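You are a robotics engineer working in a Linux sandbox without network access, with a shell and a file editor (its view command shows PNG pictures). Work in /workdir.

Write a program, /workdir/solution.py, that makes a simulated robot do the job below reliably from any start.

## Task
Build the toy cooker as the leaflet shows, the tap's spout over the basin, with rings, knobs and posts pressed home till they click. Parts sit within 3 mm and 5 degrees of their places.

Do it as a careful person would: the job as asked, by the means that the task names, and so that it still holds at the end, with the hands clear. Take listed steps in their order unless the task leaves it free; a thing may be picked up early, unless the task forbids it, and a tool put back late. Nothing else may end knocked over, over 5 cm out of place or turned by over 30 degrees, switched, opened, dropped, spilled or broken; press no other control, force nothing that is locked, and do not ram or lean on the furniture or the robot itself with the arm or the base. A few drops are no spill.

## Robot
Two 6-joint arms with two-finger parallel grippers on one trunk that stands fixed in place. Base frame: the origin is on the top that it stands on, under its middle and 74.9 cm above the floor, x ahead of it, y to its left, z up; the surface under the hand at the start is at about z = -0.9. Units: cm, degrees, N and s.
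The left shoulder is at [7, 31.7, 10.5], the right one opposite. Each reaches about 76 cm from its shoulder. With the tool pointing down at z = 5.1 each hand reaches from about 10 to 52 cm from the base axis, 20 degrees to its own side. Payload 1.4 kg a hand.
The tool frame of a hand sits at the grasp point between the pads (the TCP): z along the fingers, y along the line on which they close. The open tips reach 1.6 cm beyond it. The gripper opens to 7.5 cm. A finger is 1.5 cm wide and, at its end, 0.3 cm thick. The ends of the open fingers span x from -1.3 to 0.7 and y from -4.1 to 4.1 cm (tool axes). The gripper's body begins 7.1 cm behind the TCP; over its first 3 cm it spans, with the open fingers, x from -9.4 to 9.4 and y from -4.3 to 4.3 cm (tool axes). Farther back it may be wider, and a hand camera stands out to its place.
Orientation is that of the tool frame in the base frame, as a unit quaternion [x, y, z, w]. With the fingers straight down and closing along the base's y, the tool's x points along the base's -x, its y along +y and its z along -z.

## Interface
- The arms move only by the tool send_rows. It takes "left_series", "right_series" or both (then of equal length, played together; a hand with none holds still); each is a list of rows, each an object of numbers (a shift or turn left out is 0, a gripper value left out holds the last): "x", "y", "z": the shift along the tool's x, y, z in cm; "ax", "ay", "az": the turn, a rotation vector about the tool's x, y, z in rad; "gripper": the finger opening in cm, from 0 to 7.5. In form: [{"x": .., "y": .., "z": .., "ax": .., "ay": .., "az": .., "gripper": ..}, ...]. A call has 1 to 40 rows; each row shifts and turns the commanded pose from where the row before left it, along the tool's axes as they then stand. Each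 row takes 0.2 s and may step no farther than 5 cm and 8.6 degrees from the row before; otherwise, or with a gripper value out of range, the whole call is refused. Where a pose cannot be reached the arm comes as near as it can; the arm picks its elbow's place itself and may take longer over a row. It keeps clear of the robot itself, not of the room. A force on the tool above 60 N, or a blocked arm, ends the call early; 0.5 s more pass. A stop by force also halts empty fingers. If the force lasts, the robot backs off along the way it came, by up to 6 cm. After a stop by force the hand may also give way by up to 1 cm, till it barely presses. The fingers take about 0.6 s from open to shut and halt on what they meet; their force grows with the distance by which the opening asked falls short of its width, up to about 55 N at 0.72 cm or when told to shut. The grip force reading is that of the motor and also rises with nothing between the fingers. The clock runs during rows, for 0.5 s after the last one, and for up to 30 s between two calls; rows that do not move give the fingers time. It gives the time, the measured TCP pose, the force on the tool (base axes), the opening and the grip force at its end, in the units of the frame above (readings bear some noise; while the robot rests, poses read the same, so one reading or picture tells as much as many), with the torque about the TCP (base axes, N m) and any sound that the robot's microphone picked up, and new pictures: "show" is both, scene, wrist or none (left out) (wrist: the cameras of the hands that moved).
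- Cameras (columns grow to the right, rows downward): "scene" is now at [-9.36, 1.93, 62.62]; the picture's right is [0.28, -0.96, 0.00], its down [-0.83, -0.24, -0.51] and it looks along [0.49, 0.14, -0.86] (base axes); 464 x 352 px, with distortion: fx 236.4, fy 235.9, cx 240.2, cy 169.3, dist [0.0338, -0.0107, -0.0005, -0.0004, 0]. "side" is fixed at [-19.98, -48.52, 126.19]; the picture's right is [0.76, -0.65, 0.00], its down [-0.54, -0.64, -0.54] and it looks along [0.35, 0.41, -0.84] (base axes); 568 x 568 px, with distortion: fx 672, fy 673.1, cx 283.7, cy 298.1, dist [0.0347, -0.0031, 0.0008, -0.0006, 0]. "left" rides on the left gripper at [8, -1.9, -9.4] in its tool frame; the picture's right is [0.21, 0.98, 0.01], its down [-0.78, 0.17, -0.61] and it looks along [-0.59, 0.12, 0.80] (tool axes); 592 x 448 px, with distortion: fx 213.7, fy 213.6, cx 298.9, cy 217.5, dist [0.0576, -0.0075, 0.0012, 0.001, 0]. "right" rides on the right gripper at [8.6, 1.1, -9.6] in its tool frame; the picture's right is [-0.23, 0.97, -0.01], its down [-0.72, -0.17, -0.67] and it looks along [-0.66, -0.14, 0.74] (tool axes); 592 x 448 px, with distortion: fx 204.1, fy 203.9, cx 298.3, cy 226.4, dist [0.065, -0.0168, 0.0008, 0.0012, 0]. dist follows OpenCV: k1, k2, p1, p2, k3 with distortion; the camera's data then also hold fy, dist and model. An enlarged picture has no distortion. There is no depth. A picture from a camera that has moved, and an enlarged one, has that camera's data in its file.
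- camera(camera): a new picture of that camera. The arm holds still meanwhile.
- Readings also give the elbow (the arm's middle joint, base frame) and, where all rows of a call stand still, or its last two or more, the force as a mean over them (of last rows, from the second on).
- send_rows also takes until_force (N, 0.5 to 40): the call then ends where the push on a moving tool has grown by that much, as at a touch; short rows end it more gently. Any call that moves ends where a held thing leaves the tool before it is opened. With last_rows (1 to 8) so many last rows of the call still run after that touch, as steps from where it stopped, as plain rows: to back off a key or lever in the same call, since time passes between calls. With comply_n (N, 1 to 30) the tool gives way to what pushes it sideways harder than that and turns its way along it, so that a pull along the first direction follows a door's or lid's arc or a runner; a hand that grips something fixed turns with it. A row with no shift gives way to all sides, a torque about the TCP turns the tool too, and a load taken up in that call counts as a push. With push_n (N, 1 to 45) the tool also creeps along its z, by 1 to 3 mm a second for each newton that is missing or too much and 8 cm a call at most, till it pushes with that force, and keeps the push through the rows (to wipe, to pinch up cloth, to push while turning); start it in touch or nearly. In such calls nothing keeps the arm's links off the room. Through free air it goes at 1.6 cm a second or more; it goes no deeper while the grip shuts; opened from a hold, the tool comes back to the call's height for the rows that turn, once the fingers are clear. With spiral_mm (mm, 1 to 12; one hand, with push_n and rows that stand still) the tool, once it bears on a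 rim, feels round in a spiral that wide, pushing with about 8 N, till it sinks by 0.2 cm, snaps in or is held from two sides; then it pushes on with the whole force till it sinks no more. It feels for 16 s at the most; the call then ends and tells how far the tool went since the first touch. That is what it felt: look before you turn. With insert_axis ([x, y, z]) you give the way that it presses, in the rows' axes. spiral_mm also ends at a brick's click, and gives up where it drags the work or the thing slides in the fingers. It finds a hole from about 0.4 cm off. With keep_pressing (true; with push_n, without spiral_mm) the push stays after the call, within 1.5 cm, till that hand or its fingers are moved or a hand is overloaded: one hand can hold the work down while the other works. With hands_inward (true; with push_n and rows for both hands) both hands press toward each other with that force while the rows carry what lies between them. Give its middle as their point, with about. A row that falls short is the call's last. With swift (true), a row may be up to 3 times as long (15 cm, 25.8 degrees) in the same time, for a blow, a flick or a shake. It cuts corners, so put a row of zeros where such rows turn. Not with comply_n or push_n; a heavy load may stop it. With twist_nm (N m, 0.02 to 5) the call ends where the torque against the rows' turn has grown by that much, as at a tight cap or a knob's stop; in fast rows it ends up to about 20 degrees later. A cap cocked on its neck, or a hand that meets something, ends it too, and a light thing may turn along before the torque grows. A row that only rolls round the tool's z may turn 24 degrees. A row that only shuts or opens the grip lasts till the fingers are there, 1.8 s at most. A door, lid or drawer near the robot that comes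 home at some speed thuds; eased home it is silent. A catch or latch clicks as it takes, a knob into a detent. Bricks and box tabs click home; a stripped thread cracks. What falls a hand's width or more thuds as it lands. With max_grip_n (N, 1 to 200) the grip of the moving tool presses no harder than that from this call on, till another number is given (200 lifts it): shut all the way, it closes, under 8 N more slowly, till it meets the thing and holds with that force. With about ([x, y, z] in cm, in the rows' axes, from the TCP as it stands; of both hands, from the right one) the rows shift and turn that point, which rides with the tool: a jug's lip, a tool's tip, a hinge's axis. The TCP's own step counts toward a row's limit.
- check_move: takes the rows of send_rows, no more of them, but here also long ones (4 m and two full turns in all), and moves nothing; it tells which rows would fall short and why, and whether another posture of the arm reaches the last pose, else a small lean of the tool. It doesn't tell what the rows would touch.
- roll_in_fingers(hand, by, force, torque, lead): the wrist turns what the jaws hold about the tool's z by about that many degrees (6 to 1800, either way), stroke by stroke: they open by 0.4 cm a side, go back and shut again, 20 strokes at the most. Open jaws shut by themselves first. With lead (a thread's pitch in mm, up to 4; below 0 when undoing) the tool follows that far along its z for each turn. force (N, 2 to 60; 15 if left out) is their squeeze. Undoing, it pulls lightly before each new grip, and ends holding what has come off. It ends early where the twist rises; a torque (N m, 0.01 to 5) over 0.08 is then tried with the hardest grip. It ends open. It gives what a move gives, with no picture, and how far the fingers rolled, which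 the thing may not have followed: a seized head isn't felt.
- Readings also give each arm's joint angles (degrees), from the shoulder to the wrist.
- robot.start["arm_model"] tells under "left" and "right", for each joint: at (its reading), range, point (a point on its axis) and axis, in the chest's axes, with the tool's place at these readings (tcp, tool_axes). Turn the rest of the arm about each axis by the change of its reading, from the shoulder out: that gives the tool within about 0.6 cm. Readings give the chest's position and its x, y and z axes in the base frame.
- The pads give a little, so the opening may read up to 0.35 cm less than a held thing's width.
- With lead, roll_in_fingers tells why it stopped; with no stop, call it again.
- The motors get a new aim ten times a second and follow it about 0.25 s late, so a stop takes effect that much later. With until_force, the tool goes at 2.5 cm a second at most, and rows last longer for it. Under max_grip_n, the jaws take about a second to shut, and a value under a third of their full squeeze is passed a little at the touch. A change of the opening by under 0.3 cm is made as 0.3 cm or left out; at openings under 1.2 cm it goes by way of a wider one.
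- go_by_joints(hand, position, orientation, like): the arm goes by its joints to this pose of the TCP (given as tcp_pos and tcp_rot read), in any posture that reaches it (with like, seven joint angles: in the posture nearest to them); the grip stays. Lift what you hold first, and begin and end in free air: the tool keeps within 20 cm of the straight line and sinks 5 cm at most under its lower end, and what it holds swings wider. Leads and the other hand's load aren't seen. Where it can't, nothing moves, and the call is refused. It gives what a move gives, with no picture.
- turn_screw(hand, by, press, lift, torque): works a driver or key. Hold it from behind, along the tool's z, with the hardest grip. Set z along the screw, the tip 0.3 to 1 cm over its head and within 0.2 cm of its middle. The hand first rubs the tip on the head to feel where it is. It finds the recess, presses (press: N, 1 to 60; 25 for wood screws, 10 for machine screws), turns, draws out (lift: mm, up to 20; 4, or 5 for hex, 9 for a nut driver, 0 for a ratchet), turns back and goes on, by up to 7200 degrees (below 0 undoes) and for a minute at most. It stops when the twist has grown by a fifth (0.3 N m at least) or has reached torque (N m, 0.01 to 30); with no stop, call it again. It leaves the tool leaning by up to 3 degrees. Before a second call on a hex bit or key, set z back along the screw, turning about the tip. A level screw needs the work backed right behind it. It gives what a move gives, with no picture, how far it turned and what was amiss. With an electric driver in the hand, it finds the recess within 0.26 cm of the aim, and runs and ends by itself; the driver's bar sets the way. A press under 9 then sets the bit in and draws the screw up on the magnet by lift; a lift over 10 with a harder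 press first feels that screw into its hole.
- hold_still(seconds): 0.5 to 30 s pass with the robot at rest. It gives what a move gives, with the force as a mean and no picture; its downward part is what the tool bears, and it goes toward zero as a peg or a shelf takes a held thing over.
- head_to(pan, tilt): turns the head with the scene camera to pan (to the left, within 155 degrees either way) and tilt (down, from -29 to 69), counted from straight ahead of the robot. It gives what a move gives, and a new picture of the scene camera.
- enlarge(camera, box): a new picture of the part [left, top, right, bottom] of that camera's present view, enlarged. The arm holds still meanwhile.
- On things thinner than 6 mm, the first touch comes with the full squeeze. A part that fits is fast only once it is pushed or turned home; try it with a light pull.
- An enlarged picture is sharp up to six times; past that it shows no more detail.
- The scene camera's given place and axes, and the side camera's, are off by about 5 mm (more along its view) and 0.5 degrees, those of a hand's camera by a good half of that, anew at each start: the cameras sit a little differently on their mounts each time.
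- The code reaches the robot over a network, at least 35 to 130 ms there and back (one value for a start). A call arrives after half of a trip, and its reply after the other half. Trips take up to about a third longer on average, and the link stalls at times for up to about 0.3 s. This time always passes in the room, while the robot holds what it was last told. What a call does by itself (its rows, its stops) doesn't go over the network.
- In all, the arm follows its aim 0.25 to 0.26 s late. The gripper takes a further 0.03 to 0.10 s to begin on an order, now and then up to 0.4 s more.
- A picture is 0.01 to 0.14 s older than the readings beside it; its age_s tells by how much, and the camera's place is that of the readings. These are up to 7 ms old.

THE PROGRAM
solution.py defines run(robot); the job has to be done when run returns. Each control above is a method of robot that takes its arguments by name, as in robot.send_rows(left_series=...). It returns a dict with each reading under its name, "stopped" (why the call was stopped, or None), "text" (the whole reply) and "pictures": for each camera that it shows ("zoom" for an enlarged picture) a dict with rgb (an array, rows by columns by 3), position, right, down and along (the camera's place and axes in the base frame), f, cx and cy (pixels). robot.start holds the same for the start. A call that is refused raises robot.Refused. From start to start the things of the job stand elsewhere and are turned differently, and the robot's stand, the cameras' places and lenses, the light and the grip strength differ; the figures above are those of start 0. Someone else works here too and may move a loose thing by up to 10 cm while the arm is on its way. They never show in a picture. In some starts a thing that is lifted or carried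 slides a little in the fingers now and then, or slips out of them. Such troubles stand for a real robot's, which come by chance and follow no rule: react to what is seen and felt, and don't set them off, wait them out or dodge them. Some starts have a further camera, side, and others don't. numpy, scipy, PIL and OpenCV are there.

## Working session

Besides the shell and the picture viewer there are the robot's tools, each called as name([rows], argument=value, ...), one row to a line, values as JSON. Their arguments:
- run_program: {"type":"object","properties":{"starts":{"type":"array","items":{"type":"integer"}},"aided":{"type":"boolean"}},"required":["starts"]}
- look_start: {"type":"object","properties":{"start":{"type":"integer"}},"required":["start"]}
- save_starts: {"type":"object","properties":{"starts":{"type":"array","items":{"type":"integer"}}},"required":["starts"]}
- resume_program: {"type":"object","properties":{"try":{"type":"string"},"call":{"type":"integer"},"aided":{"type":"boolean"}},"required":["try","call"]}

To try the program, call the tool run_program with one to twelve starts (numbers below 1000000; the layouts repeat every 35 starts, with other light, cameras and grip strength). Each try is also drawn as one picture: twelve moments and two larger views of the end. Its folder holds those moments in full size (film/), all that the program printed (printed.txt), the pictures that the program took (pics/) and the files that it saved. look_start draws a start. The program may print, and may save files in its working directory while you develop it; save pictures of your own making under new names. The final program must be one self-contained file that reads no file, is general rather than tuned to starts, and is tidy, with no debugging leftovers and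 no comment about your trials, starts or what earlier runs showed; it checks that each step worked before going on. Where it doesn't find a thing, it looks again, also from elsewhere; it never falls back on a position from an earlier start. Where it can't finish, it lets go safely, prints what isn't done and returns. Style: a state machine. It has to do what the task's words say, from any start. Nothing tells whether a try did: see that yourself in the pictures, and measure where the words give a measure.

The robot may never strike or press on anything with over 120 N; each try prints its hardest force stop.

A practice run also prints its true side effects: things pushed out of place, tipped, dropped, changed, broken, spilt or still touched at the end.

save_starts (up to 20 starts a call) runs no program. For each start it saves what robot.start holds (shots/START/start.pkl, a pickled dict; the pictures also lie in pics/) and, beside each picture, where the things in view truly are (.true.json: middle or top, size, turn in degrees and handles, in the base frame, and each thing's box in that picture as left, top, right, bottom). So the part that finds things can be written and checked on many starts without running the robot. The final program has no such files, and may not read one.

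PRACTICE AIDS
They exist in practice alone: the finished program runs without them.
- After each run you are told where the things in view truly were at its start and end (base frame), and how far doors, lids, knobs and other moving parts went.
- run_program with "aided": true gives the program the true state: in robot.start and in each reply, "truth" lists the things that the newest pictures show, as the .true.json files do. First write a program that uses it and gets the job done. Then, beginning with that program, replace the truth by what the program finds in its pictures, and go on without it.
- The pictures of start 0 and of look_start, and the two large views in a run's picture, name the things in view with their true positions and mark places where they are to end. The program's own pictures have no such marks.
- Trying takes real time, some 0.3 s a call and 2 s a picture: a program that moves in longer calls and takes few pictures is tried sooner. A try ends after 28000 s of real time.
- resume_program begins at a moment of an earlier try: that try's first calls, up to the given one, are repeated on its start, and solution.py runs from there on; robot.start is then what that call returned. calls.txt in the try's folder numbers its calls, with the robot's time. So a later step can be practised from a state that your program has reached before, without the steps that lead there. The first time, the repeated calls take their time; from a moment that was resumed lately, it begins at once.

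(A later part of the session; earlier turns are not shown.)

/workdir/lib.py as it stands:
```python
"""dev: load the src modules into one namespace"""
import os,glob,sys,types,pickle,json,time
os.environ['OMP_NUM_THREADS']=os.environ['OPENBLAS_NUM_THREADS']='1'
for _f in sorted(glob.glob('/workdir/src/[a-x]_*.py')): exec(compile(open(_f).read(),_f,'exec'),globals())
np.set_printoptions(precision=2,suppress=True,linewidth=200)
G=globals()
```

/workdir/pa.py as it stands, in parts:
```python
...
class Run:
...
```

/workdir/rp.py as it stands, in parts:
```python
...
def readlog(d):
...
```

```bash
cd /workdir && cat src/g_hands.py
```

```text
# ---------------------------------------------------------------- handling the parts

def misfit(thing, pose):
    """How far a part is off a pose: sideways, upward, and by what angle."""
    miss = untwist(inverse(pose) @ thing.kind.nearest_twin(thing.pose, pose))
    return length(miss[:2]), miss[2], length(miss[3:])


def askew(pictures, thing):
    """The plays of pictures of a thing that other cameras than the working hand's have taken."""
    return [Play([picture], thing.pose, 0.25, 0.3) for picture in pictures]


class Handling:
    """The skills of the hands, each of which measures before it acts and checks what it did."""

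    def __init__(self, room, head, planner):
        self.room, self.head, self.planner = room, head, planner

    def plays(self, anchor, arm, reach):
        """How the block or the rest may be off with all in it, as an arm sees it."""
        group = self.room.group(anchor)
        return [Play(group, arm.tool, 0.1, 0.15), sliding(group, reach, 3.5 * reach, 0)]

    # -- taking a part

    def locate(self, arm, thing):
        """Measures, from close by, a thing that is to be taken; the rest and the posts in it are measured as one."""
        room = self.room
        anchor = thing if thing.place == "table" else room.named("rest")[0] if thing.place == "rest" else room.block
        fixed = [anchor] + [post for post in room.named("post") if post.place == thing.place == "rest"]
        loose = [thing] * (thing.place == "socket")
        pictures = [arm.zoom(thing.corners, 2.0)] + ([] if thing is anchor else [arm.look()])
        overview = [self.head.zoom(anchor.corners, 3)] if anchor.kind.large else []
        for doubt, least in (1, 0.5), (3, 0.45), (1, 0.35):
            if thing is anchor:
                plays = [sliding(room.group(thing), 0.45 * doubt, 20 * doubt / thing.kind.radius, 0.15)]
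            else:
                plays = self.plays(anchor, arm, 0.35 * doubt) + [leaning(t, doubt ** 2 / 10, doubt ** 2) for t in loose]
            fit = Fit(pictures + overview, fixed + loose, plays + askew(overview, anchor), room.things)
            fit.search(fixed, 6 + doubt).search(loose or fixed, 4 + doubt, 400 * doubt).polish()
            quality = max(fit.merit(t) + fit.quality(t) for t in loose or fixed if t in (thing, anchor)) / 2
            note("locate", thing.kind.name, "q %.2f c %.2f" % (quality, fit.colour(thing)), change(fit, thing), ["%.2f" % fit.quality(t) for t in fit.things]); overlay(fit, "%03d_locate" % pictures[0].call); self.fit = fit  #D
            if quality > least and (thing is not anchor or fit.colour(thing) > 0.05):
                return
            fit.undo()
        room.lose(loose if loose and fit.quality(anchor) > 0.5 else room.group(anchor))
        raise Trouble(f"the {thing.kind.name} is not where it was")

    def grasp(self, arm, thing, grasp):
        """Brings the open fingers round a thing, measuring it twice on the way, and shuts them."""
        hold, expected = thing.kind.grasps[grasp], thing.pose
        arm.set_jaws(jaw_room(thing.kind, grasp, True))
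        arm.hover(thing.pose @ hold @ shift(z=-3.5))
        self.locate(arm, thing)
        cost = self.planner.posture_costs(arm, thing.pose @ hold[None], arm.opening, [thing])
        if np.dot(gap(expected, thing.pose), (1, 4)) > 1 and np.isinf(cost):
            raise Trouble(f"the {thing.kind.name} has moved")
        arm.descend(thing.pose @ hold @ shift(z=-3.5))
        arm.slide(thing.pose @ hold @ shift(z=-2))
        arm.settle(0.15, 1)
        self.locate(arm, thing)
        arm.slide(thing.pose @ hold)
        arm.settle(0.1, 3)
        note("at grasp", untwist(inverse(thing.pose @ hold) @ arm.tool) / np.repeat((1, DEG), 3))  #D
        if gap(arm.tool, arm.target)[0] > 0.6:
            raise Trouble(f"the fingers do not get down to the {thing.kind.name}")
        arm.set_jaws(0, thing.kind.squeeze)
        note("width", arm.opening, "%.2f" % thing.kind.widths[grasp], untwist(inverse(thing.pose @ hold) @ arm.tool) / np.repeat((1, DEG), 3))  #D

    def take(self, thing, move):
        arm, kind, thing.pose = move.arm, thing.kind, move.source
        self.grasp(arm, thing, move.grasp)
        if arm.opening < 0.15:
            self.room.lose([thing])
        if arm.opening < 0.15 or abs(arm.opening - kind.widths[move.grasp]) > 0.45:
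            raise Trouble(f"the fingers did not get hold of the {kind.name}")
        miss = untwist(inverse(arm.tool) @ thing.pose @ kind.grasps[move.grasp]) * (1, 0, 1, 0, 1, 0)
        grasp, tool = kind.settles[move.grasp], arm.target
        thing.origin = Spot(thing.pose, thing.place, self.room.lift_for(thing))
        arm.pick_up(thing, grasp, twist(miss) @ inverse(kind.grasps[grasp]))
        arm.slide(shift(z=thing.origin.lift) @ tool, 0.6)
        arm.rise(2)
        if thing.origin.place == "rest" and not self.rest_stays(arm):
            arm.slide(tool, 0.4)
            self.let_go(arm, *thing.origin[:2])
            raise Trouble(f"the {kind.name} sticks in the rest")

    def rest_stays(self, arm):
        """Whether the rest still stands on the table, as far as the cameras can tell."""
        rest = self.room.named("rest")[0]
        pictures = [arm.look(), self.head.zoom(rest.corners, 3)]
        plays = self.plays(rest, arm, 0.4) + askew(pictures[1:], rest)
        fit = Fit(pictures, [rest], plays, self.room.things).search([rest], 7).polish()
        note("rest stays %.2f" % fit.quality(rest), len(fit.matches[rest]), change(fit, rest)); overlay(fit, "%03d_stays" % pictures[0].call)  #D
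        if fit.quality(rest) < 0.45:
            fit.undo()
        return fit.quality(rest) > 0.36 or not fit.shows(rest)

    def open_up(self, arm):
        arm.set_jaws(arm.opening + 1.2)
        arm.slide(arm.target @ shift(z=-4))

    def let_go(self, arm, pose, place):
        arm.load.pose, arm.load.place, arm.load = pose, place, None
        self.open_up(arm)

    def withdraw(self, arm):
        """Frees an arm from whatever it was at, and finds out whether it still holds its part."""
        thing = arm.load
        if thing:
            arm.set_jaws(0, thing.kind.squeeze)
            if arm.has_lost_load:
                thing.place = arm.load = None
                self.room.lose([thing])
        arm.relax()
        if not thing:
            self.open_up(arm)
        arm.rise(4)
        arm.resync()

    def nudge(self, thing, arm, first, last):
        """Pushes a part over the table with the fingertips."""
        arm.set_jaws(NUDGE_OPENING)
        arm.hover(shift(z=3) @ first)
        arm.descend(shift(z=1) @ first)
        arm.settle(0.15, 2)
        arm.slide(first)
        self.room.lose([thing])
        arm.slide(last, 0.6)
        arm.slide(blend(last, first, 0.1))

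    def slide_block(self, arm, grasp, pose):
        """Pinches the block by a wall of the basin's hole and slides it to a pose, checking where it has got to."""
        block = self.room.block
        self.grasp(arm, block, grasp)
        for _ in range(3):
            if arm.opening < 2.5:
                raise Trouble("the fingers have no hold of the block")
            pose[2, 3], before = block.pose[2, 3], arm.tool
            steps = int(np.dot(gap(block.pose, pose), (1, 15)) / 1.5)
            if steps > 0:
                way = blend(block.pose, pose, np.minimum(np.arange(1, steps + 4) / steps, 1))
                arm.haul(shift(z=0.4) @ way @ inverse(block.pose) @ arm.target, 6)
                arm.relax()
                moved = arm.tool @ inverse(before) @ block.pose
                block.pose = shift(*moved[:2, 3], pose[2, 3]) @ turn(Z, heading(moved))
                self.locate(arm, block)
                note("drag", untwist(inverse(pose) @ block.pose)[[0, 1, 5]] / (1, 1, DEG), untwist(inverse(block.pose @ block.kind.grasps[grasp]) @ arm.tool) / np.repeat((1, DEG), 3), arm.opening, arm.force)  #D
        self.open_up(arm)
        self.locate(arm, block)

    # -- putting it down

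    def guides(self, kind):
        """The parts on the block that take a part of this kind."""
        return [post for post in self.room.named("post") if post.place == "home" and kind.name in ("board", "plank")]

    def seat_for(self, kind, on_block):
        """Where a part has to go, which for the board and the plank follows the tops of the posts."""
        block, posts = self.room.block, self.guides(kind)
        if len(posts) < 2:
            return block.pose @ on_block
        left, right = sorted(((inverse(block.pose) @ post.pose @ shift(z=POST["shoulder"] * kind.scale))[:3, 3]
                              for post in posts), key=lambda top: top[0])
        middle = shift(*(left + right)[:2] / 2) @ turn(Z, np.arctan2(*(right - left)[1::-1]))
        return block.pose @ middle @ shift(*-on_block[:2, 3]) @ on_block

    def bring_camera(self, arm, points):
        """Takes a hand's camera to where it sees these points from the side, past the other arm."""
        other = self.room.other(arm)
        postures, eyes, seen = self.planner.lookouts(arm, points, 50, 20000)
        centres, radii = other.balls(other.q[None], other.opening)
        merits = [(row & ~behind_balls(points - eye, centres[0] - eye, radii + 1)).mean()
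                  - (length(eye - points[0]) + eye[2]) / 150 for eye, row in zip(eyes, seen)]
        if max(merits, default=0) > 0.1:
            arm.travel(postures[np.argmax(merits)], 5)

    def fit_on_block(self, arm, thing, pictures, doubt):
        block, guides = self.room.block, self.guides(thing.kind)
        plays = self.plays(block, arm, 0.15 + 0.1 * doubt) + askew(pictures[2:], block)
        plays += [leaning(post, 0.05, 0.4) for post in guides]
        if thing.place == "hand":
            plays.append(Play([thing], arm.tool, (0.15 * doubt, 0.06, 0.15 * doubt), (0.8, 2.5 * doubt, 0.8)))
            plays += [Play([thing], thing.pose, 0, (0, 0, 0.5 * doubt ** 2))] * (thing.kind.name == "tap")
        else:
            plays.append(Play([thing], thing.pose @ shift(z=thing.kind.entry / 2), np.multiply((0.1, 0.1, 0.3), doubt),
                              1.5 * doubt))
        fit = Fit(pictures, [block, thing] + guides, plays, self.room.things)
        fit.search([block], 6).search([thing], 5 + doubt).polish(0.15)
        note("measure q %.2f %.2f n %d %d" % (fit.quality(block), fit.quality(thing), len(fit.matches[block]), len(fit.matches[thing])), "blk", change(fit, block), "part", change(fit, thing)); overlay(fit, "%03d_measure%d" % (pictures[0].call, doubt))  #D
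        return fit

    def measure(self, arm, thing, on_block):
        """Measures the block, and a part in the hand or on the block, in the same pictures."""
        block, kind, other = self.room.block, thing.kind, self.room.other(arm)
        near = np.vstack([thing.corners, carry(block.pose @ on_block, kind.corners)])
        pictures = [arm.look(), arm.zoom(near[near[:, 2] < near[:, 2].min() + 13], 1.5), self.head.zoom(near, 3)]
        if not other.stowed:
            pictures.append(other.zoom(near, 3))
        fit = self.fit_on_block(arm, thing, pictures, 1)
        if min(fit.quality(block), fit.quality(thing)) < 0.6:           # one of them may have slid
            values = fit.undo()
            wide = self.fit_on_block(arm, thing, pictures, 4)
            if wide.quality(block) + wide.quality(thing) > fit.quality(block) + fit.quality(thing) + 0.07:
                fit, values = wide, wide.values
            fit.adopt(values)
        if fit.quality(block) < 0.45:
            fit.undo()
            self.room.lose(self.room.group(block))
            raise Trouble("the block is not where it was")
        if fit.quality(thing) < 0.38 and fit.shows(thing) and not thing.clicked:
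            fit.undo()
            raise Trouble(f"the {kind.name} is not seen where it should be")
        if thing.place == "hand":
            arm.grip = inverse(arm.tool) @ thing.pose
        return misfit(thing, self.seat_for(kind, on_block))

    def put_down(self, arm, pose, place="table"):
        thing = arm.load
        arm.hover(shift(z=3) @ pose @ inverse(arm.grip))
        arm.descend(shift(z=2) @ pose @ inverse(arm.grip))
        for _ in range(8):
            if arm.held_up < 0.45:
                arm.step_down(np.clip(thing.pose[2, 3] - pose[2, 3], 0.35, 0.8))
        self.let_go(arm, pose, place)

    def enter(self, arm, seat):
        """Lowers the part onto its seat, the more slowly the more it strays; tells whether it went in."""
        thing, mouth = arm.load, shift(z=arm.load.kind.entry) @ seat
        feet = thing.kind.corners[:8] * (not thing.kind.round, 0, 0)
        arm.slide(shift(z=0.95) @ mouth @ inverse(arm.grip), 0.4)
        for _ in range(26):
            height = thing.pose[2, 3] - mouth[2, 3]
            astray = length((carry(thing.pose, feet) - carry(mouth, feet))[:, :2]).max() > 0.08
            note("  enter", untwist(inverse(mouth) @ thing.pose) / np.repeat((1, DEG), 3), "%.2f" % arm.held_up, arm.force)  #D
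            if height < -0.45 or arm.held_up > 0.5:
                break
            arm.step_down(0.3 if height < 0.1 else 0.07 if astray else 0.18)
        if height > -0.45:
            arm.urge(thing.pose[:3, 3])
        return thing.pose[2, 3] - mouth[2, 3] < -0.45

    def push_home(self, arm, on_block, clicks):
        """Lowers the part, and presses it if it has to click; tells whether it is far enough in to be let go."""
        thing, kind, seat = arm.load, arm.load.kind, self.room.block.pose @ on_block
        for _ in range(30):
            height = thing.pose[2, 3] - seat[2, 3] - kind.drop
            note("  lower", untwist(inverse(seat) @ thing.pose) / np.repeat((1, DEG), 3), "%.2f" % arm.held_up, arm.force)  #D
            if height < 0 or arm.held_up > 1.4 or arm.clicks > clicks:
                break
            arm.step_down(np.clip(height, 0.3, 0.8))
        if kind.clicks and arm.clicks == clicks:
            arm.bear_down(thing.pose[:3, 3], CLICK_FORCE)
        arm.relax()
        thing.clicked = arm.clicks > clicks
        return thing.clicked or all(np.less(self.measure(arm, thing, on_block), (0.35, kind.drop + 0.6, 6 * DEG)))

    def insert(self, arm, on_block):
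        """Puts the part in at a pose on the block; where it does not go in, it is tried a little to each side."""
        thing, kind, above = arm.load, arm.load.kind, shift(z=arm.load.kind.entry + 1.1)
        arm.hover(above @ self.seat_for(kind, on_block) @ inverse(arm.grip), 4)
        self.measure(arm, thing, on_block)
        for attempt, aside in enumerate([(0, 0)] * 2 + list(0.16 * halo(UP, 5)[:, :2])):
            arm.descend(above @ self.seat_for(kind, on_block) @ inverse(arm.grip))
            if attempt == (0 if kind.name == "tap" else 1):
                self.bring_camera(self.room.other(arm), thing.corners[:8])
            self.measure(arm, thing, on_block)
            seat, clicks = self.seat_for(kind, on_block), arm.clicks
            if self.enter(arm, shift(*aside) @ seat) and self.push_home(arm, on_block, clicks):
                self.let_go(arm, self.seat_for(kind, on_block), "socket")
                return
            arm.relax()
            arm.slide(shift(z=(above @ seat - thing.pose)[2, 3]) @ arm.target)
            arm.rise(1)
        raise Trouble(f"the {kind.name} does not go in")

    def press(self, thing, arm, tool):
        """Presses a part down with the shut fingers, which touch it at that pose."""
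        clicks = arm.clicks
        arm.rise(3)
        arm.hover(shift(z=1.5) @ tool, 4)
        arm.set_jaws(0)
        arm.descend(shift(z=1.5) @ tool)
        for _ in range(16):
            if arm.held_up < 1.0:
                arm.step_down(0.4)
        arm.bear_down((arm.tool @ shift(z=FINGER_TIP))[:3, 3], CLICK_FORCE if thing.kind.clicks else 12)
        thing.clicked |= arm.clicks > clicks
        arm.relax()
        arm.rise(4)
```

```bash
cd /workdir && cat src/z_job.py && cat r.py x5.py && ls runs | tail -30
```

```text
# ---------------------------------------------------------------- the job

State = Enum("State", "PARK ORIENT CALIBRATE SURVEY EXPLORE REVIEW ARRANGE CHOOSE NUDGE TAKE PLACE CHECK PRESS "
                      "RECOVER GIVE_UP DONE")


class Job:
    """The state machine: each state is a method that does its work and returns the next state."""
    PATIENCE = 8                                        # troubles in one step before the job is given up

    def __init__(self, robot):
        self.robot, self.room = robot, Room()
        self.room.arms = [Arm(robot, self.room, side) for side in ARM_BASES]
        self.head = Head(robot, self.room)
        self.finder, self.planner = Finder(self.room), Planner(self.room)
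        self.handling = Handling(self.room, self.head, self.planner)
        self.kinds, self.views, self.troubles, self.searches = {}, [], 0, 0
        self.done = {}                                  # the part that each finished step has put in
        self.stand, self.slides = None, 0               # where the block is to be slid, and how often it has been
        self.step, self.thing, self.move, self.on_block, self.presses = None, None, None, None, 0
        self.state = State.PARK

    @property
    def steps(self):
        return [step for step in STEPS if step not in self.done]

    def run(self):
        while self.state is not State.DONE:
            snapshot(self)  #D
            try:
                self.state = getattr(self, self.state.name.lower())()
            except (Trouble, self.robot.Refused) as trouble:
                note("TROUBLE", trouble)  #D
                print(f"{self.state.name.lower()}: {str(trouble)[:100]}")
                self.troubles += 1
                if self.state in (State.TAKE, State.PLACE, State.CHECK):
                    self.thing.shunned[self.move.arm, self.move.grasp] += 1
                self.state = State.RECOVER if self.troubles < self.PATIENCE else State.GIVE_UP

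    def stow(self, but=None):
        """Folds the empty arms out of the way; one that holds a part waits over where it took it."""
        for arm in self.room.arms:
            if arm is not but and not arm.stowed:
                if arm.load:
                    arm.hover(shift(z=4) @ arm.load.origin.pose @ inverse(arm.grip))
                else:
                    arm.rise(3)
                    arm.travel(STOWED)
                    arm.resync()

    def look_behind_arms(self):
        """Has the head look for what is missing where the folded arms hide the table."""
        for arm in self.room.arms:
            q = REACHING_ACROSS[arm.side]
            if self.room.missing and not arm.load and self.room.clearance(arm, q[None], arm.opening) > 5:
                arm.travel(q, 5)
                self.finder.refuted = {}
                self.finder.find_missing(self.head.look_round([-q[0] / DEG]), self.head)
                arm.travel(STOWED, 5)

    # -- getting to know the place

    def park(self):
        """Lifts both hands clear of whatever they start next to, and folds the arms out of the head's view."""
        for arm in self.room.arms:
            arm.rise(12)
            for q in np.r_[arm.aim[0], STOWED[1:3], arm.aim[3:]], STOWED:
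                arm.swing(np.linspace(arm.aim, q, 60))
            arm.resync()
        return State.ORIENT

    def orient(self):
        """Finds the table and the large things, well enough to move about."""
        room, finder = self.room, self.finder
        self.stow()
        views = self.head.look_round()
        finder.map_table(views)
        room.things = []
        for make in (make_block, make_leaflet):
            finder.find_sized(make, views, self.head)
        room.missing = [filled_rest(make_kinds(room.block.kind.scale))]
        finder.find_missing(views, self.head)
        self.look_behind_arms()
        finder.map_clutter(views)
        return State.CALIBRATE

    def calibrate(self):
        """Looks at the block from many sides to learn how far the readings are off, and how large the toy is."""
        room, block = self.room, self.room.block
        calibration = Calibration(room, self.head, block)
        calibration.check(0, 0)
        for arm in room.arms:
            for q in calibration.postures(arm, self.planner, 10):
                arm.travel(q, 5)
                seen = len(calibration.sightings[arm])
                picture = arm.look() if seen < 2 else arm.zoom(block.corners, 2.5)
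                if not calibration.add(arm, picture, 0.4 + 1.6 / (seen + 1), 0.8 + 2.7 / (seen + 1)):
                    arm.travel(STOWED, 5)
                    calibration.check(0, 0)
            arm.travel(STOWED, 5)
            if len(calibration.sightings[arm]) < 7:
                raise Trouble(f"the {arm.side} hand's camera has not seen the block often enough")
        for pan, tilt in (40, 10), (-40, 10), (0, -15):
            calibration.check(pan, tilt)
        calibration.weed_out()
        for arm in room.arms: note(arm.side, arm.offsets / DEG, arm.mount_error[:3], untwist(inverse(arm.given_base) @ arm.base) / np.repeat((1, DEG), 3), arm.backlash / DEG)  #D
        note("chi", (calibration.misses(calibration.values)[len(calibration.values):].reshape(-1, 6) ** 2).sum(1).round(0), "L", block.kind.scale * 27, room.table)  #D
        self.kinds = make_kinds(block.kind.scale)
        room.missing = [filled_rest(self.kinds)] + [[Thing(self.kinds[name], np.eye(4), None)] for name, _ in STEPS
                                                    if name not in ("post", "board")]
        for rest in room.named("rest"):
            set_down(room.missing[0], shift(z=room.table - rest.pose[2, 3]) @ rest.pose)[0].place = "table"
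        room.things, self.finder.refuted = [block], {}
        return State.SURVEY

    def survey(self):
        """Checks that everything still is where it was, and looks for what is missing."""
        room, finder = self.room, self.finder
        self.stow()
        self.views = self.head.look_round([5])
        for thing in room.at("table"):
            if thing.kind.name in self.kinds and not finder.confirm(room.group(thing), self.views[0], self.head):
                room.lose(room.group(thing))
        if room.missing:
            self.views += self.head.look_round([50, -50])
            if not room.named("leaflet"):
                finder.map_table(self.views)
                finder.find_sized(make_leaflet, self.views, self.head)
            finder.find_missing(self.views, self.head)
            finder.map_clutter(self.views)
        if not room.missing:
            self.searches = 0
        wanted = ["block"] + [name for name, _ in self.steps[:1]]
        urgent = any(thing.kind.name in wanted for group in room.missing for thing in group)
        return State.EXPLORE if room.missing and self.searches < (3 if urgent else 1) else State.REVIEW

    def explore(self):
        """Looks for what is still missing with the hands' cameras, first where the head cannot see."""
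        room, finder, lookouts = self.room, self.finder, []
        self.searches += 1
        self.look_behind_arms()
        cells = finder.cells(3.5) + (0, 0, 0.5)
        unseen = np.where(room.concealed(cells, self.views[0].pose[None, :3, 3])
                          | self.views[0].behind_robot(carry(inverse(self.views[0].pose), cells)), 1, 0.05)
        for arm in room.arms:
            if room.missing and not arm.load:
                postures, _, seen = self.planner.lookouts(arm, cells, 42, 1500)
                lookouts += [(arm, q, row) for q, row in zip(postures, seen)]
        for _ in range(12):
            if room.missing and lookouts:
                arm, q, seen = max(lookouts, key=lambda lookout: unseen @ lookout[2])
                unseen[seen] *= 0.03
                self.stow(but=arm)
                arm.travel(q, 5)
                finder.find_missing([arm.look()], arm)
        self.stow()
        finder.map_clutter(self.views)
        finder.refuted = {}
        return State.REVIEW

    def review(self):
        """Looks whether the parts that no click holds are still in place; a doubtful one is checked from close by."""
        room, steps = self.room, {part: step for step, part in self.done.items() if not part.clicked}
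        if not steps or room.at("socket", "hand"):
            return State.ARRANGE
        picture = self.head.zoom(np.vstack([thing.corners for thing in room.group(room.block)]), 1)
        for part, showing in self.finder.showing(list(steps)[::-1], picture).items():
            note("  review", part.kind.name, "%.2f %.2f" % (showing, part.showing))  #D
            if showing < 0.62 * part.showing:
                arm = min(room.arms, key=lambda arm: abs(length(arm.base[:3, 3] - part.middle) - 40))
                self.handling.bring_camera(arm, part.corners + (0, 0, 2.5))
                self.step, self.thing, self.move, self.presses = steps[part], part, Move(arm, 0, None, None), 0
                self.on_block = shift(*np.multiply(self.step[1], part.kind.scale))
                del self.done[self.step]
                return State.CHECK
            part.showing = max(showing, part.showing)
        return State.ARRANGE

    def arrange(self):
        """Slides the bare block to where the arms can build on it, once the small parts are out of its way."""
        room, block = self.room, self.room.block
        if room.at("home", "socket", "hand") or self.slides >= 3:
            return State.CHOOSE
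        if self.stand is None:
            self.stand = self.planner.better_stand(block, self.steps)
        if self.stand is None:
            return State.CHOOSE
        cost, arm, grasp, aside = self.planner.drag(block, self.stand)
        note("STAND", (self.stand - block.pose)[:2, 3], "%.0f" % np.degrees(heading(inverse(block.pose) @ self.stand)), cost, grasp, [t.kind.name for t in aside])  #D
        if aside:
            self.thing = aside[0]
            way = [Thing(block.kind, pose) for pose in blend(block.pose, self.stand, np.linspace(0, 1, 5))]
            cost, self.move = self.planner.way_aside(self.thing, way)
            if np.isfinite(cost):
                return State.TAKE
        stand, self.stand, self.slides = self.stand, None, self.slides + 1
        if np.isfinite(cost):
            self.stow(but=arm)
            self.handling.slide_block(arm, grasp, stand)
        return State.SURVEY

    # -- one step of the leaflet

    def choose(self):
        """Picks the part, the arm and the grasp for the next step."""
        if not self.steps:
            self.stow()
            print("The cooker is built.")
            return State.DONE
        room, self.step, name = self.room, self.steps[0], self.steps[0][0]
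        loose, goals = self.planner.open_step(self.steps)
        for thing in room.at("hand"):
            move = thing in loose and self.planner.route(thing, goals[0])[1]
            if not move or (thing.origin.place == "table" and self.troubles % 2 == 0):
                move = self.planner.way_aside(thing, [])[1]
            self.move = move or self.move._replace(target=thing.origin)
            self.on_block = inverse(room.block.pose) @ self.move.target.pose
            return State.PLACE
        if not loose:
            raise Trouble(f"the {name} is not to be found")
        started = [thing for thing in loose if thing.place == "socket"]
        self.thing, (cost, self.move) = allot(started or loose, goals, self.planner.route)
        for tap in room.named("tap"):
            if name == "basin" and tap in room.group(room.block) and gap(tap.pose, room.block.pose)[1] < 45 * DEG:
                self.done.pop(TAP_STEP, None)           # its spout is in the basin's way
                self.thing, tap.place = tap, "socket"
                cost, self.move = self.planner.way_aside(tap, [])
        if not self.move:
            return State.NUDGE
        note("CHOSE", name, "%.1f" % cost, self.move.arm.side, self.move.grasp, self.move.target.place, "tilt %.0f" % np.degrees(np.arccos(-self.thing.kind.grasps[self.move.grasp][2, 2])))  #D
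        self.on_block = inverse(room.block.pose) @ self.move.target.pose
        return State.TAKE

    def nudge(self):
        """Pushes a part that no grasp will do for to another place; failing that, looks for it anew."""
        push = self.thing.place == "table" and self.planner.nudging(self.thing)
        if push:
            self.handling.nudge(self.thing, *push)
        elif self.thing.place == "table":
            self.room.lose([self.thing])
        raise Trouble(f"the {self.thing.kind.name} lay out of reach")

    def take(self):
        self.thing.takes += 1
        if self.thing.takes > 2 * self.PATIENCE:
            return State.GIVE_UP
        self.stow(but=self.move.arm)
        self.handling.take(self.thing, self.move)
        return State.PLACE

    def place(self):
        arm, spot = self.move.arm, self.move.target
        if spot.place in ("table", "rest"):
            self.handling.put_down(arm, spot.pose, spot.place)
        else:
            self.handling.insert(arm, self.on_block)
        self.presses = 0
        return State.CHECK if spot.place == "home" else State.SURVEY

    def check(self):
        """Measures how the part sits, and decides whether it needs pressing or has to be put in anew."""
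        thing = self.thing
        thing.place, thing.showing = "socket", 0
        if thing.clicked:
            thing.place, self.done[self.step] = "home", thing
        aside, height, angle = self.handling.measure(self.move.arm, thing, self.on_block)
        note("SEATED", thing.kind.name, "%.2f %.2f %.1f" % (aside, height, angle / DEG), thing.clicked)  #D
        seated = aside < 0.28 and height < 0.22 and angle < 4.5 * DEG
        if thing.clicked or (seated and (self.presses == 2 or not thing.kind.clicks)):
            thing.place, self.done[self.step], self.troubles = "home", thing, 0
            thing.pose = self.handling.seat_for(thing.kind, self.on_block)
            return State.SURVEY
        if aside < 0.5 and angle < 20 * DEG and self.presses < 2:
            return State.PRESS
        raise Trouble(f"the {thing.kind.name} does not sit right")

    def press(self):
        self.presses += 1
        push = self.planner.pressing(self.thing, self.move.arm)
        if push:
            self.move = self.move._replace(arm=push[0])
            self.stow(but=self.move.arm)
            self.handling.press(self.thing, *push)
        return State.CHECK

    # -- when something has gone wrong

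    def recover(self):
        for arm in self.room.arms:
            if not arm.stowed:
                self.handling.withdraw(arm)
        self.finder.refuted = {}
        return State.SURVEY if self.kinds else State.ORIENT

    def give_up(self):
        try:
            for arm in self.room.arms:
                if arm.load:
                    self.handling.withdraw(arm)
                if arm.load:
                    self.handling.put_down(arm, *arm.load.origin[:2])
            self.stow()
        except (Trouble, self.robot.Refused) as trouble:
            print(f"The hands could not be cleared: {trouble}")
        print("Not put in:", ", ".join(name for name, _ in self.steps))
        return State.DONE


def run(robot):
    Job(robot).run()
RESUME='/workdir/runs/022_start57/st/0181_PLACE.pkl'
def PATCH(job):
    h=job.handling; arm=job.move.arm; on=job.on_block; thing=arm.load; kind=thing.kind; above=shift(z=kind.entry+1.1)
    arm.hover(above@h.seat_for(kind,on)@inverse(arm.grip),4); h.measure(arm,thing,on)
    arm.descend(above@h.seat_for(kind,on)@inverse(arm.grip))
    if kind.name=='tap': h.bring_camera(job.room.other(arm),thing.corners[:8])
    for bias in [(0,0),(0,0),(.12,0),(0,.12),(-.12,0),(0,-.12),(.17,.17),(-.17,.17),(-.17,-.17),(.17,-.17),(0,0)]:
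        arm.descend(above@h.seat_for(kind,on)@inverse(arm.grip)); h.measure(arm,thing,on)
        seat=h.seat_for(kind,on); ok=h.enter(arm,shift(*bias)@seat); z=lambda:(thing.pose-seat)[2,3]-kind.entry; z0=z()
        note('TRIAL',bias,ok,'%.2f %.2f'%(z0,z()),(inverse(seat)@thing.pose)[:2,3])
        arm.relax(); arm.slide(shift(z=(above@seat-thing.pose)[2,3])@arm.target); arm.rise(1)
    raise SystemExit
016_start43
016_start61
016_start65
018_start38
018_start39
018_start40
018_start44
018_start45
018_start46
018_start48
018_start49
018_start50
018_start51
019_start40
020_start40
021_start41
022_start52
022_start53
022_start54
022_start55
022_start56
022_start57
022_start58
022_start72
022_start74
022_start80
022_start84
022_start86
023_start57
024_start57
```

```bash
cd /workdir && ./nt 024_start57 | head -80; cat pa.py; cat tatt.py
```

```text
[205 2] urge 3 [-0.05 -0.02 0.26] [0.2 -2.4 0.3]
[206 2] urge 6 [-0.05 0.03 -0.36] [1. -2.6 0.5]
[207 2] STOPPED stopped in row 11 (left hand): the held thing left the tool; the commanded pose is now the measured one
[207 2] Traceback (most recent call last):
 File "solution.py", line 2654, in run
 if globals().get('PATCH'): PATCH(job)
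 ~~~~~^^^^^
 File "solution.py", line 2667, in PATCH
 seat=h.seat_for(kind,on); ok=h.enter(arm,shift(*bias)@seat); z=lambda:(thing.pose-seat)[2,3]-kind.entry; z0=z()
 ~~~~~~~^^^^^^^^^^^^^^^^^^^^^^^
 File "solution.py", line 2210, in enter
 arm.urge(thing.pose[:3, 3])
 ~~~~~~~~^^^^^^^^^^^^^^^^^^^
 File "solution.py", line 1149, in urge
 self.follow(np.linspace(self.aim, joints_for(self.base, shift(z=self.held_up) @ self.target), 12), 0.6, lead)
 ~~~~~~~~~~~^^^^^^^^^^^^^^^^^^^^^^^^^^^^^^^^^^^^^^^^^^^^^^^^^^^^^^^^^^^^^^^^^^^^^^^^^^^^^^^^^^^^^^^^^^^^^^^^^^
 File "solution.py", line 1076, in follow
 self.send(np.transpose([np.interp(along, gone, joint) for joint in line.T]))
 ~~~~~~~~~^^^^^^^^^^^^^^^^^^^^^^^^^^^^^^^^^^^^^^^^^^^^^^^^^^^^^^^^^^^^^^^^^^^
 File "solution.py", line 1057, in send
 raise Trouble(self.reply["stopped"] or f"the {self.load.kind.name} has slipped out of the fingers")
<run_path>.Trouble: stopped in row 11 (left hand): the held thing left the tool; the commanded pose is now the measured one

"""pa.py: helpers to get pictures + job state at a call of a run"""
from rp import *
class Run:
    def __init__(s,d):
        s.d=os.path.abspath(d if d.startswith('/') else '/workdir/runs/'+d); s.L=readlog(s.d)
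        if 'restore' not in G: load()
        s.casts={}
        s.snaps=sorted(glob.glob(s.d+'/st/*.pkl'),key=lambda f:(os.path.basename(f)[:4],os.path.getmtime(f))); s.base=int(os.path.basename(s.snaps[0])[:4])
    def job(s,call):
        f=[x for x in s.snaps if int(os.path.basename(x)[:4])<=call][-1]; job=G['restore'](f,None)
        for i in range(int(os.path.basename(f)[:4])+1,call+1):
            n,k,r=s.L[i-s.base]
            for a in job.room.arms:
                if a.side+'_series' in k: a.read(r)
            if n=='head_to': job.head.given=given_pose(r['pictures']['scene'])
        for cam in job.room.arms+[job.head]:
            if not hasattr(cam,'casts'): cam.casts=s.casts.setdefault(cam.name,[])
        return job
    def pic(s,call,job=None):
        job=job or s.job(call); n,k,r=s.L[call-s.base]; name=k.get('camera','scene')
        cam=job.head if name=='scene' else [a for a in job.room.arms if a.side==name][0]
        return cam.develop(list(withrgb(r)['pictures'].values())[0])
    def truth(s,call):
        for i in range(call-s.base,-1,-1):
            if s.L[i][2].get('truth'): return s.L[i][2]['truth']
import sys,glob,re
for d in sorted(sum([glob.glob('/workdir/runs/%s*'%a) for a in sys.argv[1:]],[])):
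    out=[];prev='';last=None
    for l in open(d+'/notes.txt'):
        if 'CHOSE' in l: w=l.split('CHOSE ')[1].split(); out.append([w[0][:3],[]])
        if '  enter' in l: last=l
        elif last and 'HEARD' not in l:
            z=float(re.findall(r'-?\d+\.?\d*',last.split('enter')[1])[2]); out[-1][1].append(z); last=None
    print(d[-11:],' '.join('%s%s'%(n,'' if len(z)==1 else str([round(v,2) for v in z]).replace(' ','')) for n,z in out if z))
```

```bash
cd /workdir && head -60 runs/024_start57/notes.txt | cut -c1-200; ./py <<'E'
from pa import *
R=Run('024_start57')
print(R.base,len(R.L))
for i,(n,k,r) in enumerate(R.L):
    if i>=len(R.L)-6:
        ser=k.get('left_series')
        print(i+R.base,n, None if not ser else (len(ser), np.round(np.sum([[row.get(a,0) for a in ('x','y','z','ax','ay','az')] for row in ser],0),3)), r.get('left_tcp_pos'), r.get('left_contact_force'), r.get('left_grip_width'), r.get('left_finger_force'), r.get('stopped'), r.get('heard'))
print(R.L[-1][2]['text'])
E
```

```text
[186 1] measure q 0.90 0.82 n 251 237 blk [-0.06 -0.02  0.01 -0.1   0.21  0.09] part [-0.07  0.17 -0.07  1.68  0.79 -0.13]
[193 2] measure q 0.89 0.74 n 273 334 blk [ 0.11  0.03  0.02 -0.06  0.06  0.02] part [-0.05  0.05  0.03 -0.93 -0.7   0.14]
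[194 2]   enter [-0.32 -0.16  0.59 -0.22  0.58  0.23] -0.34 [-1.7 -0.2 -0.2]
[195 2]   enter [-0.06 -0.05  0.59 -0.05  0.25  0.03] -0.29 [-0.6 -0.6 -0.8]
[196 2]   enter [ 0.07  0.04  0.51 -0.01  0.19  0.04] -0.18 [-0.8  0.3  1.2]
[197 2]   enter [ 0.11 -0.05  0.34  0.01 -0.24 -0.35] -0.19 [ 1.  -0.4 -0.2]
[198 2]   enter [ 0.08 -0.03  0.25  0.02 -0.29 -0.17] -0.21 [ 1.9 -0.8 -2. ]
[199 2]   enter [-0.16 -0.12 -0.01 -0.4   0.35 -0.15] -0.37 [-0.2  0.2 -0.4]
[200 2]   enter [ 0.07  0.16  0.1   0.39 -0.51  0.12] 0.00 [0.5 0.5 1.6]
[201 2]   enter [-0.01  0.13 -0.01  0.28 -0.2   0.27] -0.03 [-1.2  1.3 -0.7]
[202 2]   enter [ 0.07  0.03 -0.14 -0.04 -0.1  -0.07] 0.15 [-1.2  0.8  0.2]
[203 2]   enter [ 0.14  0.01 -0.17  0.06 -0.46 -0.21] 0.40 [-1.3  0.6  2.1]
[204 2]   enter [ 0.14  0.01 -0.19  0.03 -0.54 -0.02] 0.69 [-0.4  0.4  4.3]
[205 2]   urge 3 [-0.05 -0.02  0.26] [ 0.2 -2.4  0.3]
[206 2]   urge 6 [-0.05  0.03 -0.36] [ 1.  -2.6  0.5]
[207 2] STOPPED stopped in row 11 (left hand): the held thing left the tool; the commanded pose is now the measured one
[207 2] Traceback (most recent call last):
  File "solution.py", line 2654, in run
    if globals().get('PATCH'): PATCH(job)
                               ~~~~~^^^^^
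  File "solution.py", line 2667, in PATCH
    seat=h.seat_for(kind,on); ok=h.enter(arm,shift(*bias)@seat); z=lambda:(thing.pose-seat)[2,3]-kind.entry; z0=z()
                                 ~~~~~~~^^^^^^^^^^^^^^^^^^^^^^^
  File "solution.py", line 2210, in enter
    arm.urge(thing.pose[:3, 3])
    ~~~~~~~~^^^^^^^^^^^^^^^^^^^
  File "solution.py", line 1149, in urge
    self.follow(np.linspace(self.aim, joints_for(self.base, shift(z=self.held_up) @ self.target), 12), 0.6, lead)
    ~~~~~~~~~~~^^^^^^^^^^^^^^^^^^^^^^^^^^^^^^^^^^^^^^^^^^^^^^^^^^^^^^^^^^^^^^^^^^^^^^^^^^^^^^^^^^^^^^^^^^^^^^^^^^
  File "solution.py", line 1076, in follow
    self.send(np.transpose([np.interp(along, gone, joint) for joint in line.T]))
    ~~~~~~~~~^^^^^^^^^^^^^^^^^^^^^^^^^^^^^^^^^^^^^^^^^^^^^^^^^^^^^^^^^^^^^^^^^^^
  File "solution.py", line 1057, in send
    raise Trouble(self.reply["stopped"] or f"the {self.load.kind.name} has slipped out of the fingers")
<run_path>.Trouble: stopped in row 11 (left hand): the held thing left the tool; the commanded pose is now the measured one
Traceback (most recent call last):
  File "<stdin>", line 2, in <module>
  File "/workdir/pa.py", line 8, in __init__
    s.snaps=sorted(glob.glob(s.d+'/st/*.pkl'),key=lambda f:(os.path.basename(f)[:4],os.path.getmtime(f))); s.base=int(os.path.basename(s.snaps[0])[:4])
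                                                                                                                                       ~~~~~~~^^^
IndexError: list index out of range
```

```bash
cd /workdir && ls runs/024_start57 runs/024_start57/film; python3 tatt.py 022 018
```

```text
runs/024_start57:
calls.txt
film
film.png
log.pkl
notes.txt
ov
pics
printed.txt
solution.py

runs/024_start57/film:
00_356s.png
01_356s.png
02_376s.png
03_376s.png
04_376s.png
05_376s.png
06_397s.png
07_397s.png
08_397s.png
09_397s.png
10_406s.png
11_406s.png
018_start38 bas tap[-0.18,-0.73] rin rin red red blu pos pos boa pla
018_start39 bas
018_start40 bas tap tap rin rin red red blu pos[-0.32,-0.2,-0.46] tap[-0.21,-0.22,-0.13,-0.0,-0.31,-0.29,-0.15,-0.47] bas[0.79,0.65,0.55,0.74]
018_start44 bas tap tap rin rin red red blu pos pos boa pla
018_start45 bas tap rin rin red red blu pos pos boa pla
018_start46 bas
018_start48 bas tap tap rin rin red red blu pos[-0.04,-0.6] pos boa pla
018_start49 bas
018_start50 bas
018_start51 bas tap rin rin red red[-0.35,-0.27,-0.27,-0.49] blu
022_start52 bas tap tap rin rin red red blu pos pos boa pla
022_start53 bas tap rin rin red red blu
022_start54 bas tap tap rin rin red red blu pos pos boa pla
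022_start55 bas tap tap rin rin red red blu pos pos boa[-0.04,-0.49] pla
022_start56 bas tap
022_start57 bas tap[-0.23,-0.33,-0.18,-0.13,-0.19,-0.74] bas[0.85,0.74,0.86,0.87,0.83,0.87,0.84,0.85,0.81,0.81,0.83,0.85,0.91,1.42,0.92,0.96,1.03,1.41,0.91,0.84,0.95,0.9,0.89,1.45,1.5,1.5,1.32,1.42,0.85,0.89,0.99,1.43,1.46,1.43,1.5,0.93,1.49,1.58,1.51,0.88,0.83,1.43,0.79,0.79,1.49,1.59,1.44]
022_start58 bas tap[-0.19,-0.51] tap rin rin red[-0.29,-0.73] red blu pos pos boa[-0.4,-0.27,-0.77] pla
022_start72 bas tap tap rin rin red red blu pos pos[-0.07,-0.64] boa pla
022_start74 bas tap tap rin rin red red blu pos pos boa pla
022_start80 bas[-0.51,-0.55]
022_start84 bas tap rin rin red red blu pos pos
022_start86 bas[-0.49,-0.5] tap rin rin red red[-0.24,-0.33,-0.26,-0.33,-0.23,-0.15,-0.17,-0.3,-0.33,-0.32,-0.53] blu pos pos boa pla
```

```bash
cd /workdir && ./py <<'E'
from rp import *
L=readlog('/workdir/runs/024_start57')
print(len(L))
for i,(n,k,r) in enumerate(L):
    if i>=len(L)-6:
        ser=k.get('left_series')
        print(i+181,n, None if not ser else (len(ser), np.round(np.sum([[row.get(a,0) for a in ('x','y','z','ax','ay','az')] for row in ser],0),3)), r.get('left_tcp_pos'), r.get('left_contact_force'), r.get('left_grip_width'), r.get('left_finger_force'), r.get('stopped'), r.get('heard'))
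print(L[-1][2]['text'])
for row in L[-1][1]['left_series']: print(np.round(list(row.values()),3))
E
```

```text
27
202 send_rows (3, array([ 0.26, -0.09,  0.17,  0.01,  0.  , -0.  ])) [27.26, -1.42, 12.05] [-1.2, 0.8, 0.2] 4.38 25.8 None None
203 send_rows (3, array([ 0.29, -0.03,  0.11, -0.  ,  0.  , -0.  ])) [27.21, -1.48, 12.01] [-1.3, 0.6, 2.1] 4.38 26.2 None None
204 send_rows (3, array([ 0.3 , -0.01,  0.08, -0.  ,  0.01, -0.  ])) [27.2, -1.49, 11.99] [-0.4, 0.4, 4.3] 4.38 25.9 None None
205 send_rows (8, array([ 1.67, -0.52, -0.21,  0.01,  0.06, -0.04])) [27.12, -1.42, 11.55] [0.2, -2.4, 0.3] 4.38 26.0 None None
206 send_rows (9, array([ 2.68, -0.54,  0.22,  0.01,  0.09, -0.05])) [27.12, -1.39, 10.92] [1.0, -2.6, 0.5] 4.38 26.1 None None
207 send_rows (14, array([-4.06,  1.06,  0.15, -0.03, -0.15,  0.09])) [26.93, -1.08, 10.17] [2.8, -1.4, 1.2] 2.31 0.0 stopped in row 11 (left hand): the held thing left the tool; the commanded pose is now the measured one None
time: 406.1
left_tcp_pos: [26.93, -1.08, 10.17]
left_tcp_rot: [0.545, 0.683, -0.311, 0.375]
left_contact_force: [2.8, -1.4, 1.2]
left_moment: [0.0, 0.03, -0.06]
left_grip_width: 2.31
left_finger_force: 0.0
left_joint angles: [46.4, -9.6, 0.0, 135.6, 0.1, 63.3, -17.0]
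left_elbow: [4.3, 31.69, 36.5]
right_tcp_pos: [38.39, -11.73, 14.12]
right_tcp_rot: [0.448, 0.788, 0.413, -0.085]
right_contact_force: [0.0, -0.1, -0.4]
right_moment: [-0.01, 0.02, 0.04]
right_grip_width: 6.83
right_finger_force: 0.1
right_joint angles: [6.1, 4.1, 0.0, 117.2, 32.7, 45.7, 76.1]
right_elbow: [9.89, -29.62, 36.81]
left joints allow a turn about the tool's z of: [100.0, -140.0]
chest position: [0.01, 0.02, 10.5]
chest axes: [[1.0, 0.0, 0.0], [0.0, 1.0, 0.0], [0.0, 0.0, 1.0]]
head pan, tilt: [5.1, 56.1]
stopped in row 11 (left hand): the held thing left the tool; the commanded pose is now the measured one
[-0.1   0.02 -0.   -0.   -0.    0.  ]
[-0.2   0.05 -0.   -0.   -0.01  0.  ]
[-0.28  0.07  0.01 -0.   -0.01  0.01]
[-0.37  0.09  0.01 -0.   -0.01  0.01]
[-0.37  0.1   0.01 -0.   -0.01  0.01]
[-0.37  0.1   0.01 -0.   -0.01  0.01]
[-0.37  0.1   0.01 -0.   -0.01  0.01]
[-0.37  0.1   0.01 -0.   -0.01  0.01]
[-0.37  0.1   0.02 -0.   -0.01  0.01]
[-0.37  0.1   0.02 -0.   -0.01  0.01]
[-0.37  0.1   0.02 -0.   -0.01  0.01]
[-0.28  0.07  0.01 -0.   -0.01  0.01]
[-0.18  0.05  0.01 -0.   -0.01  0.  ]
[-0.09  0.03  0.01 -0.   -0.    0.  ]
```

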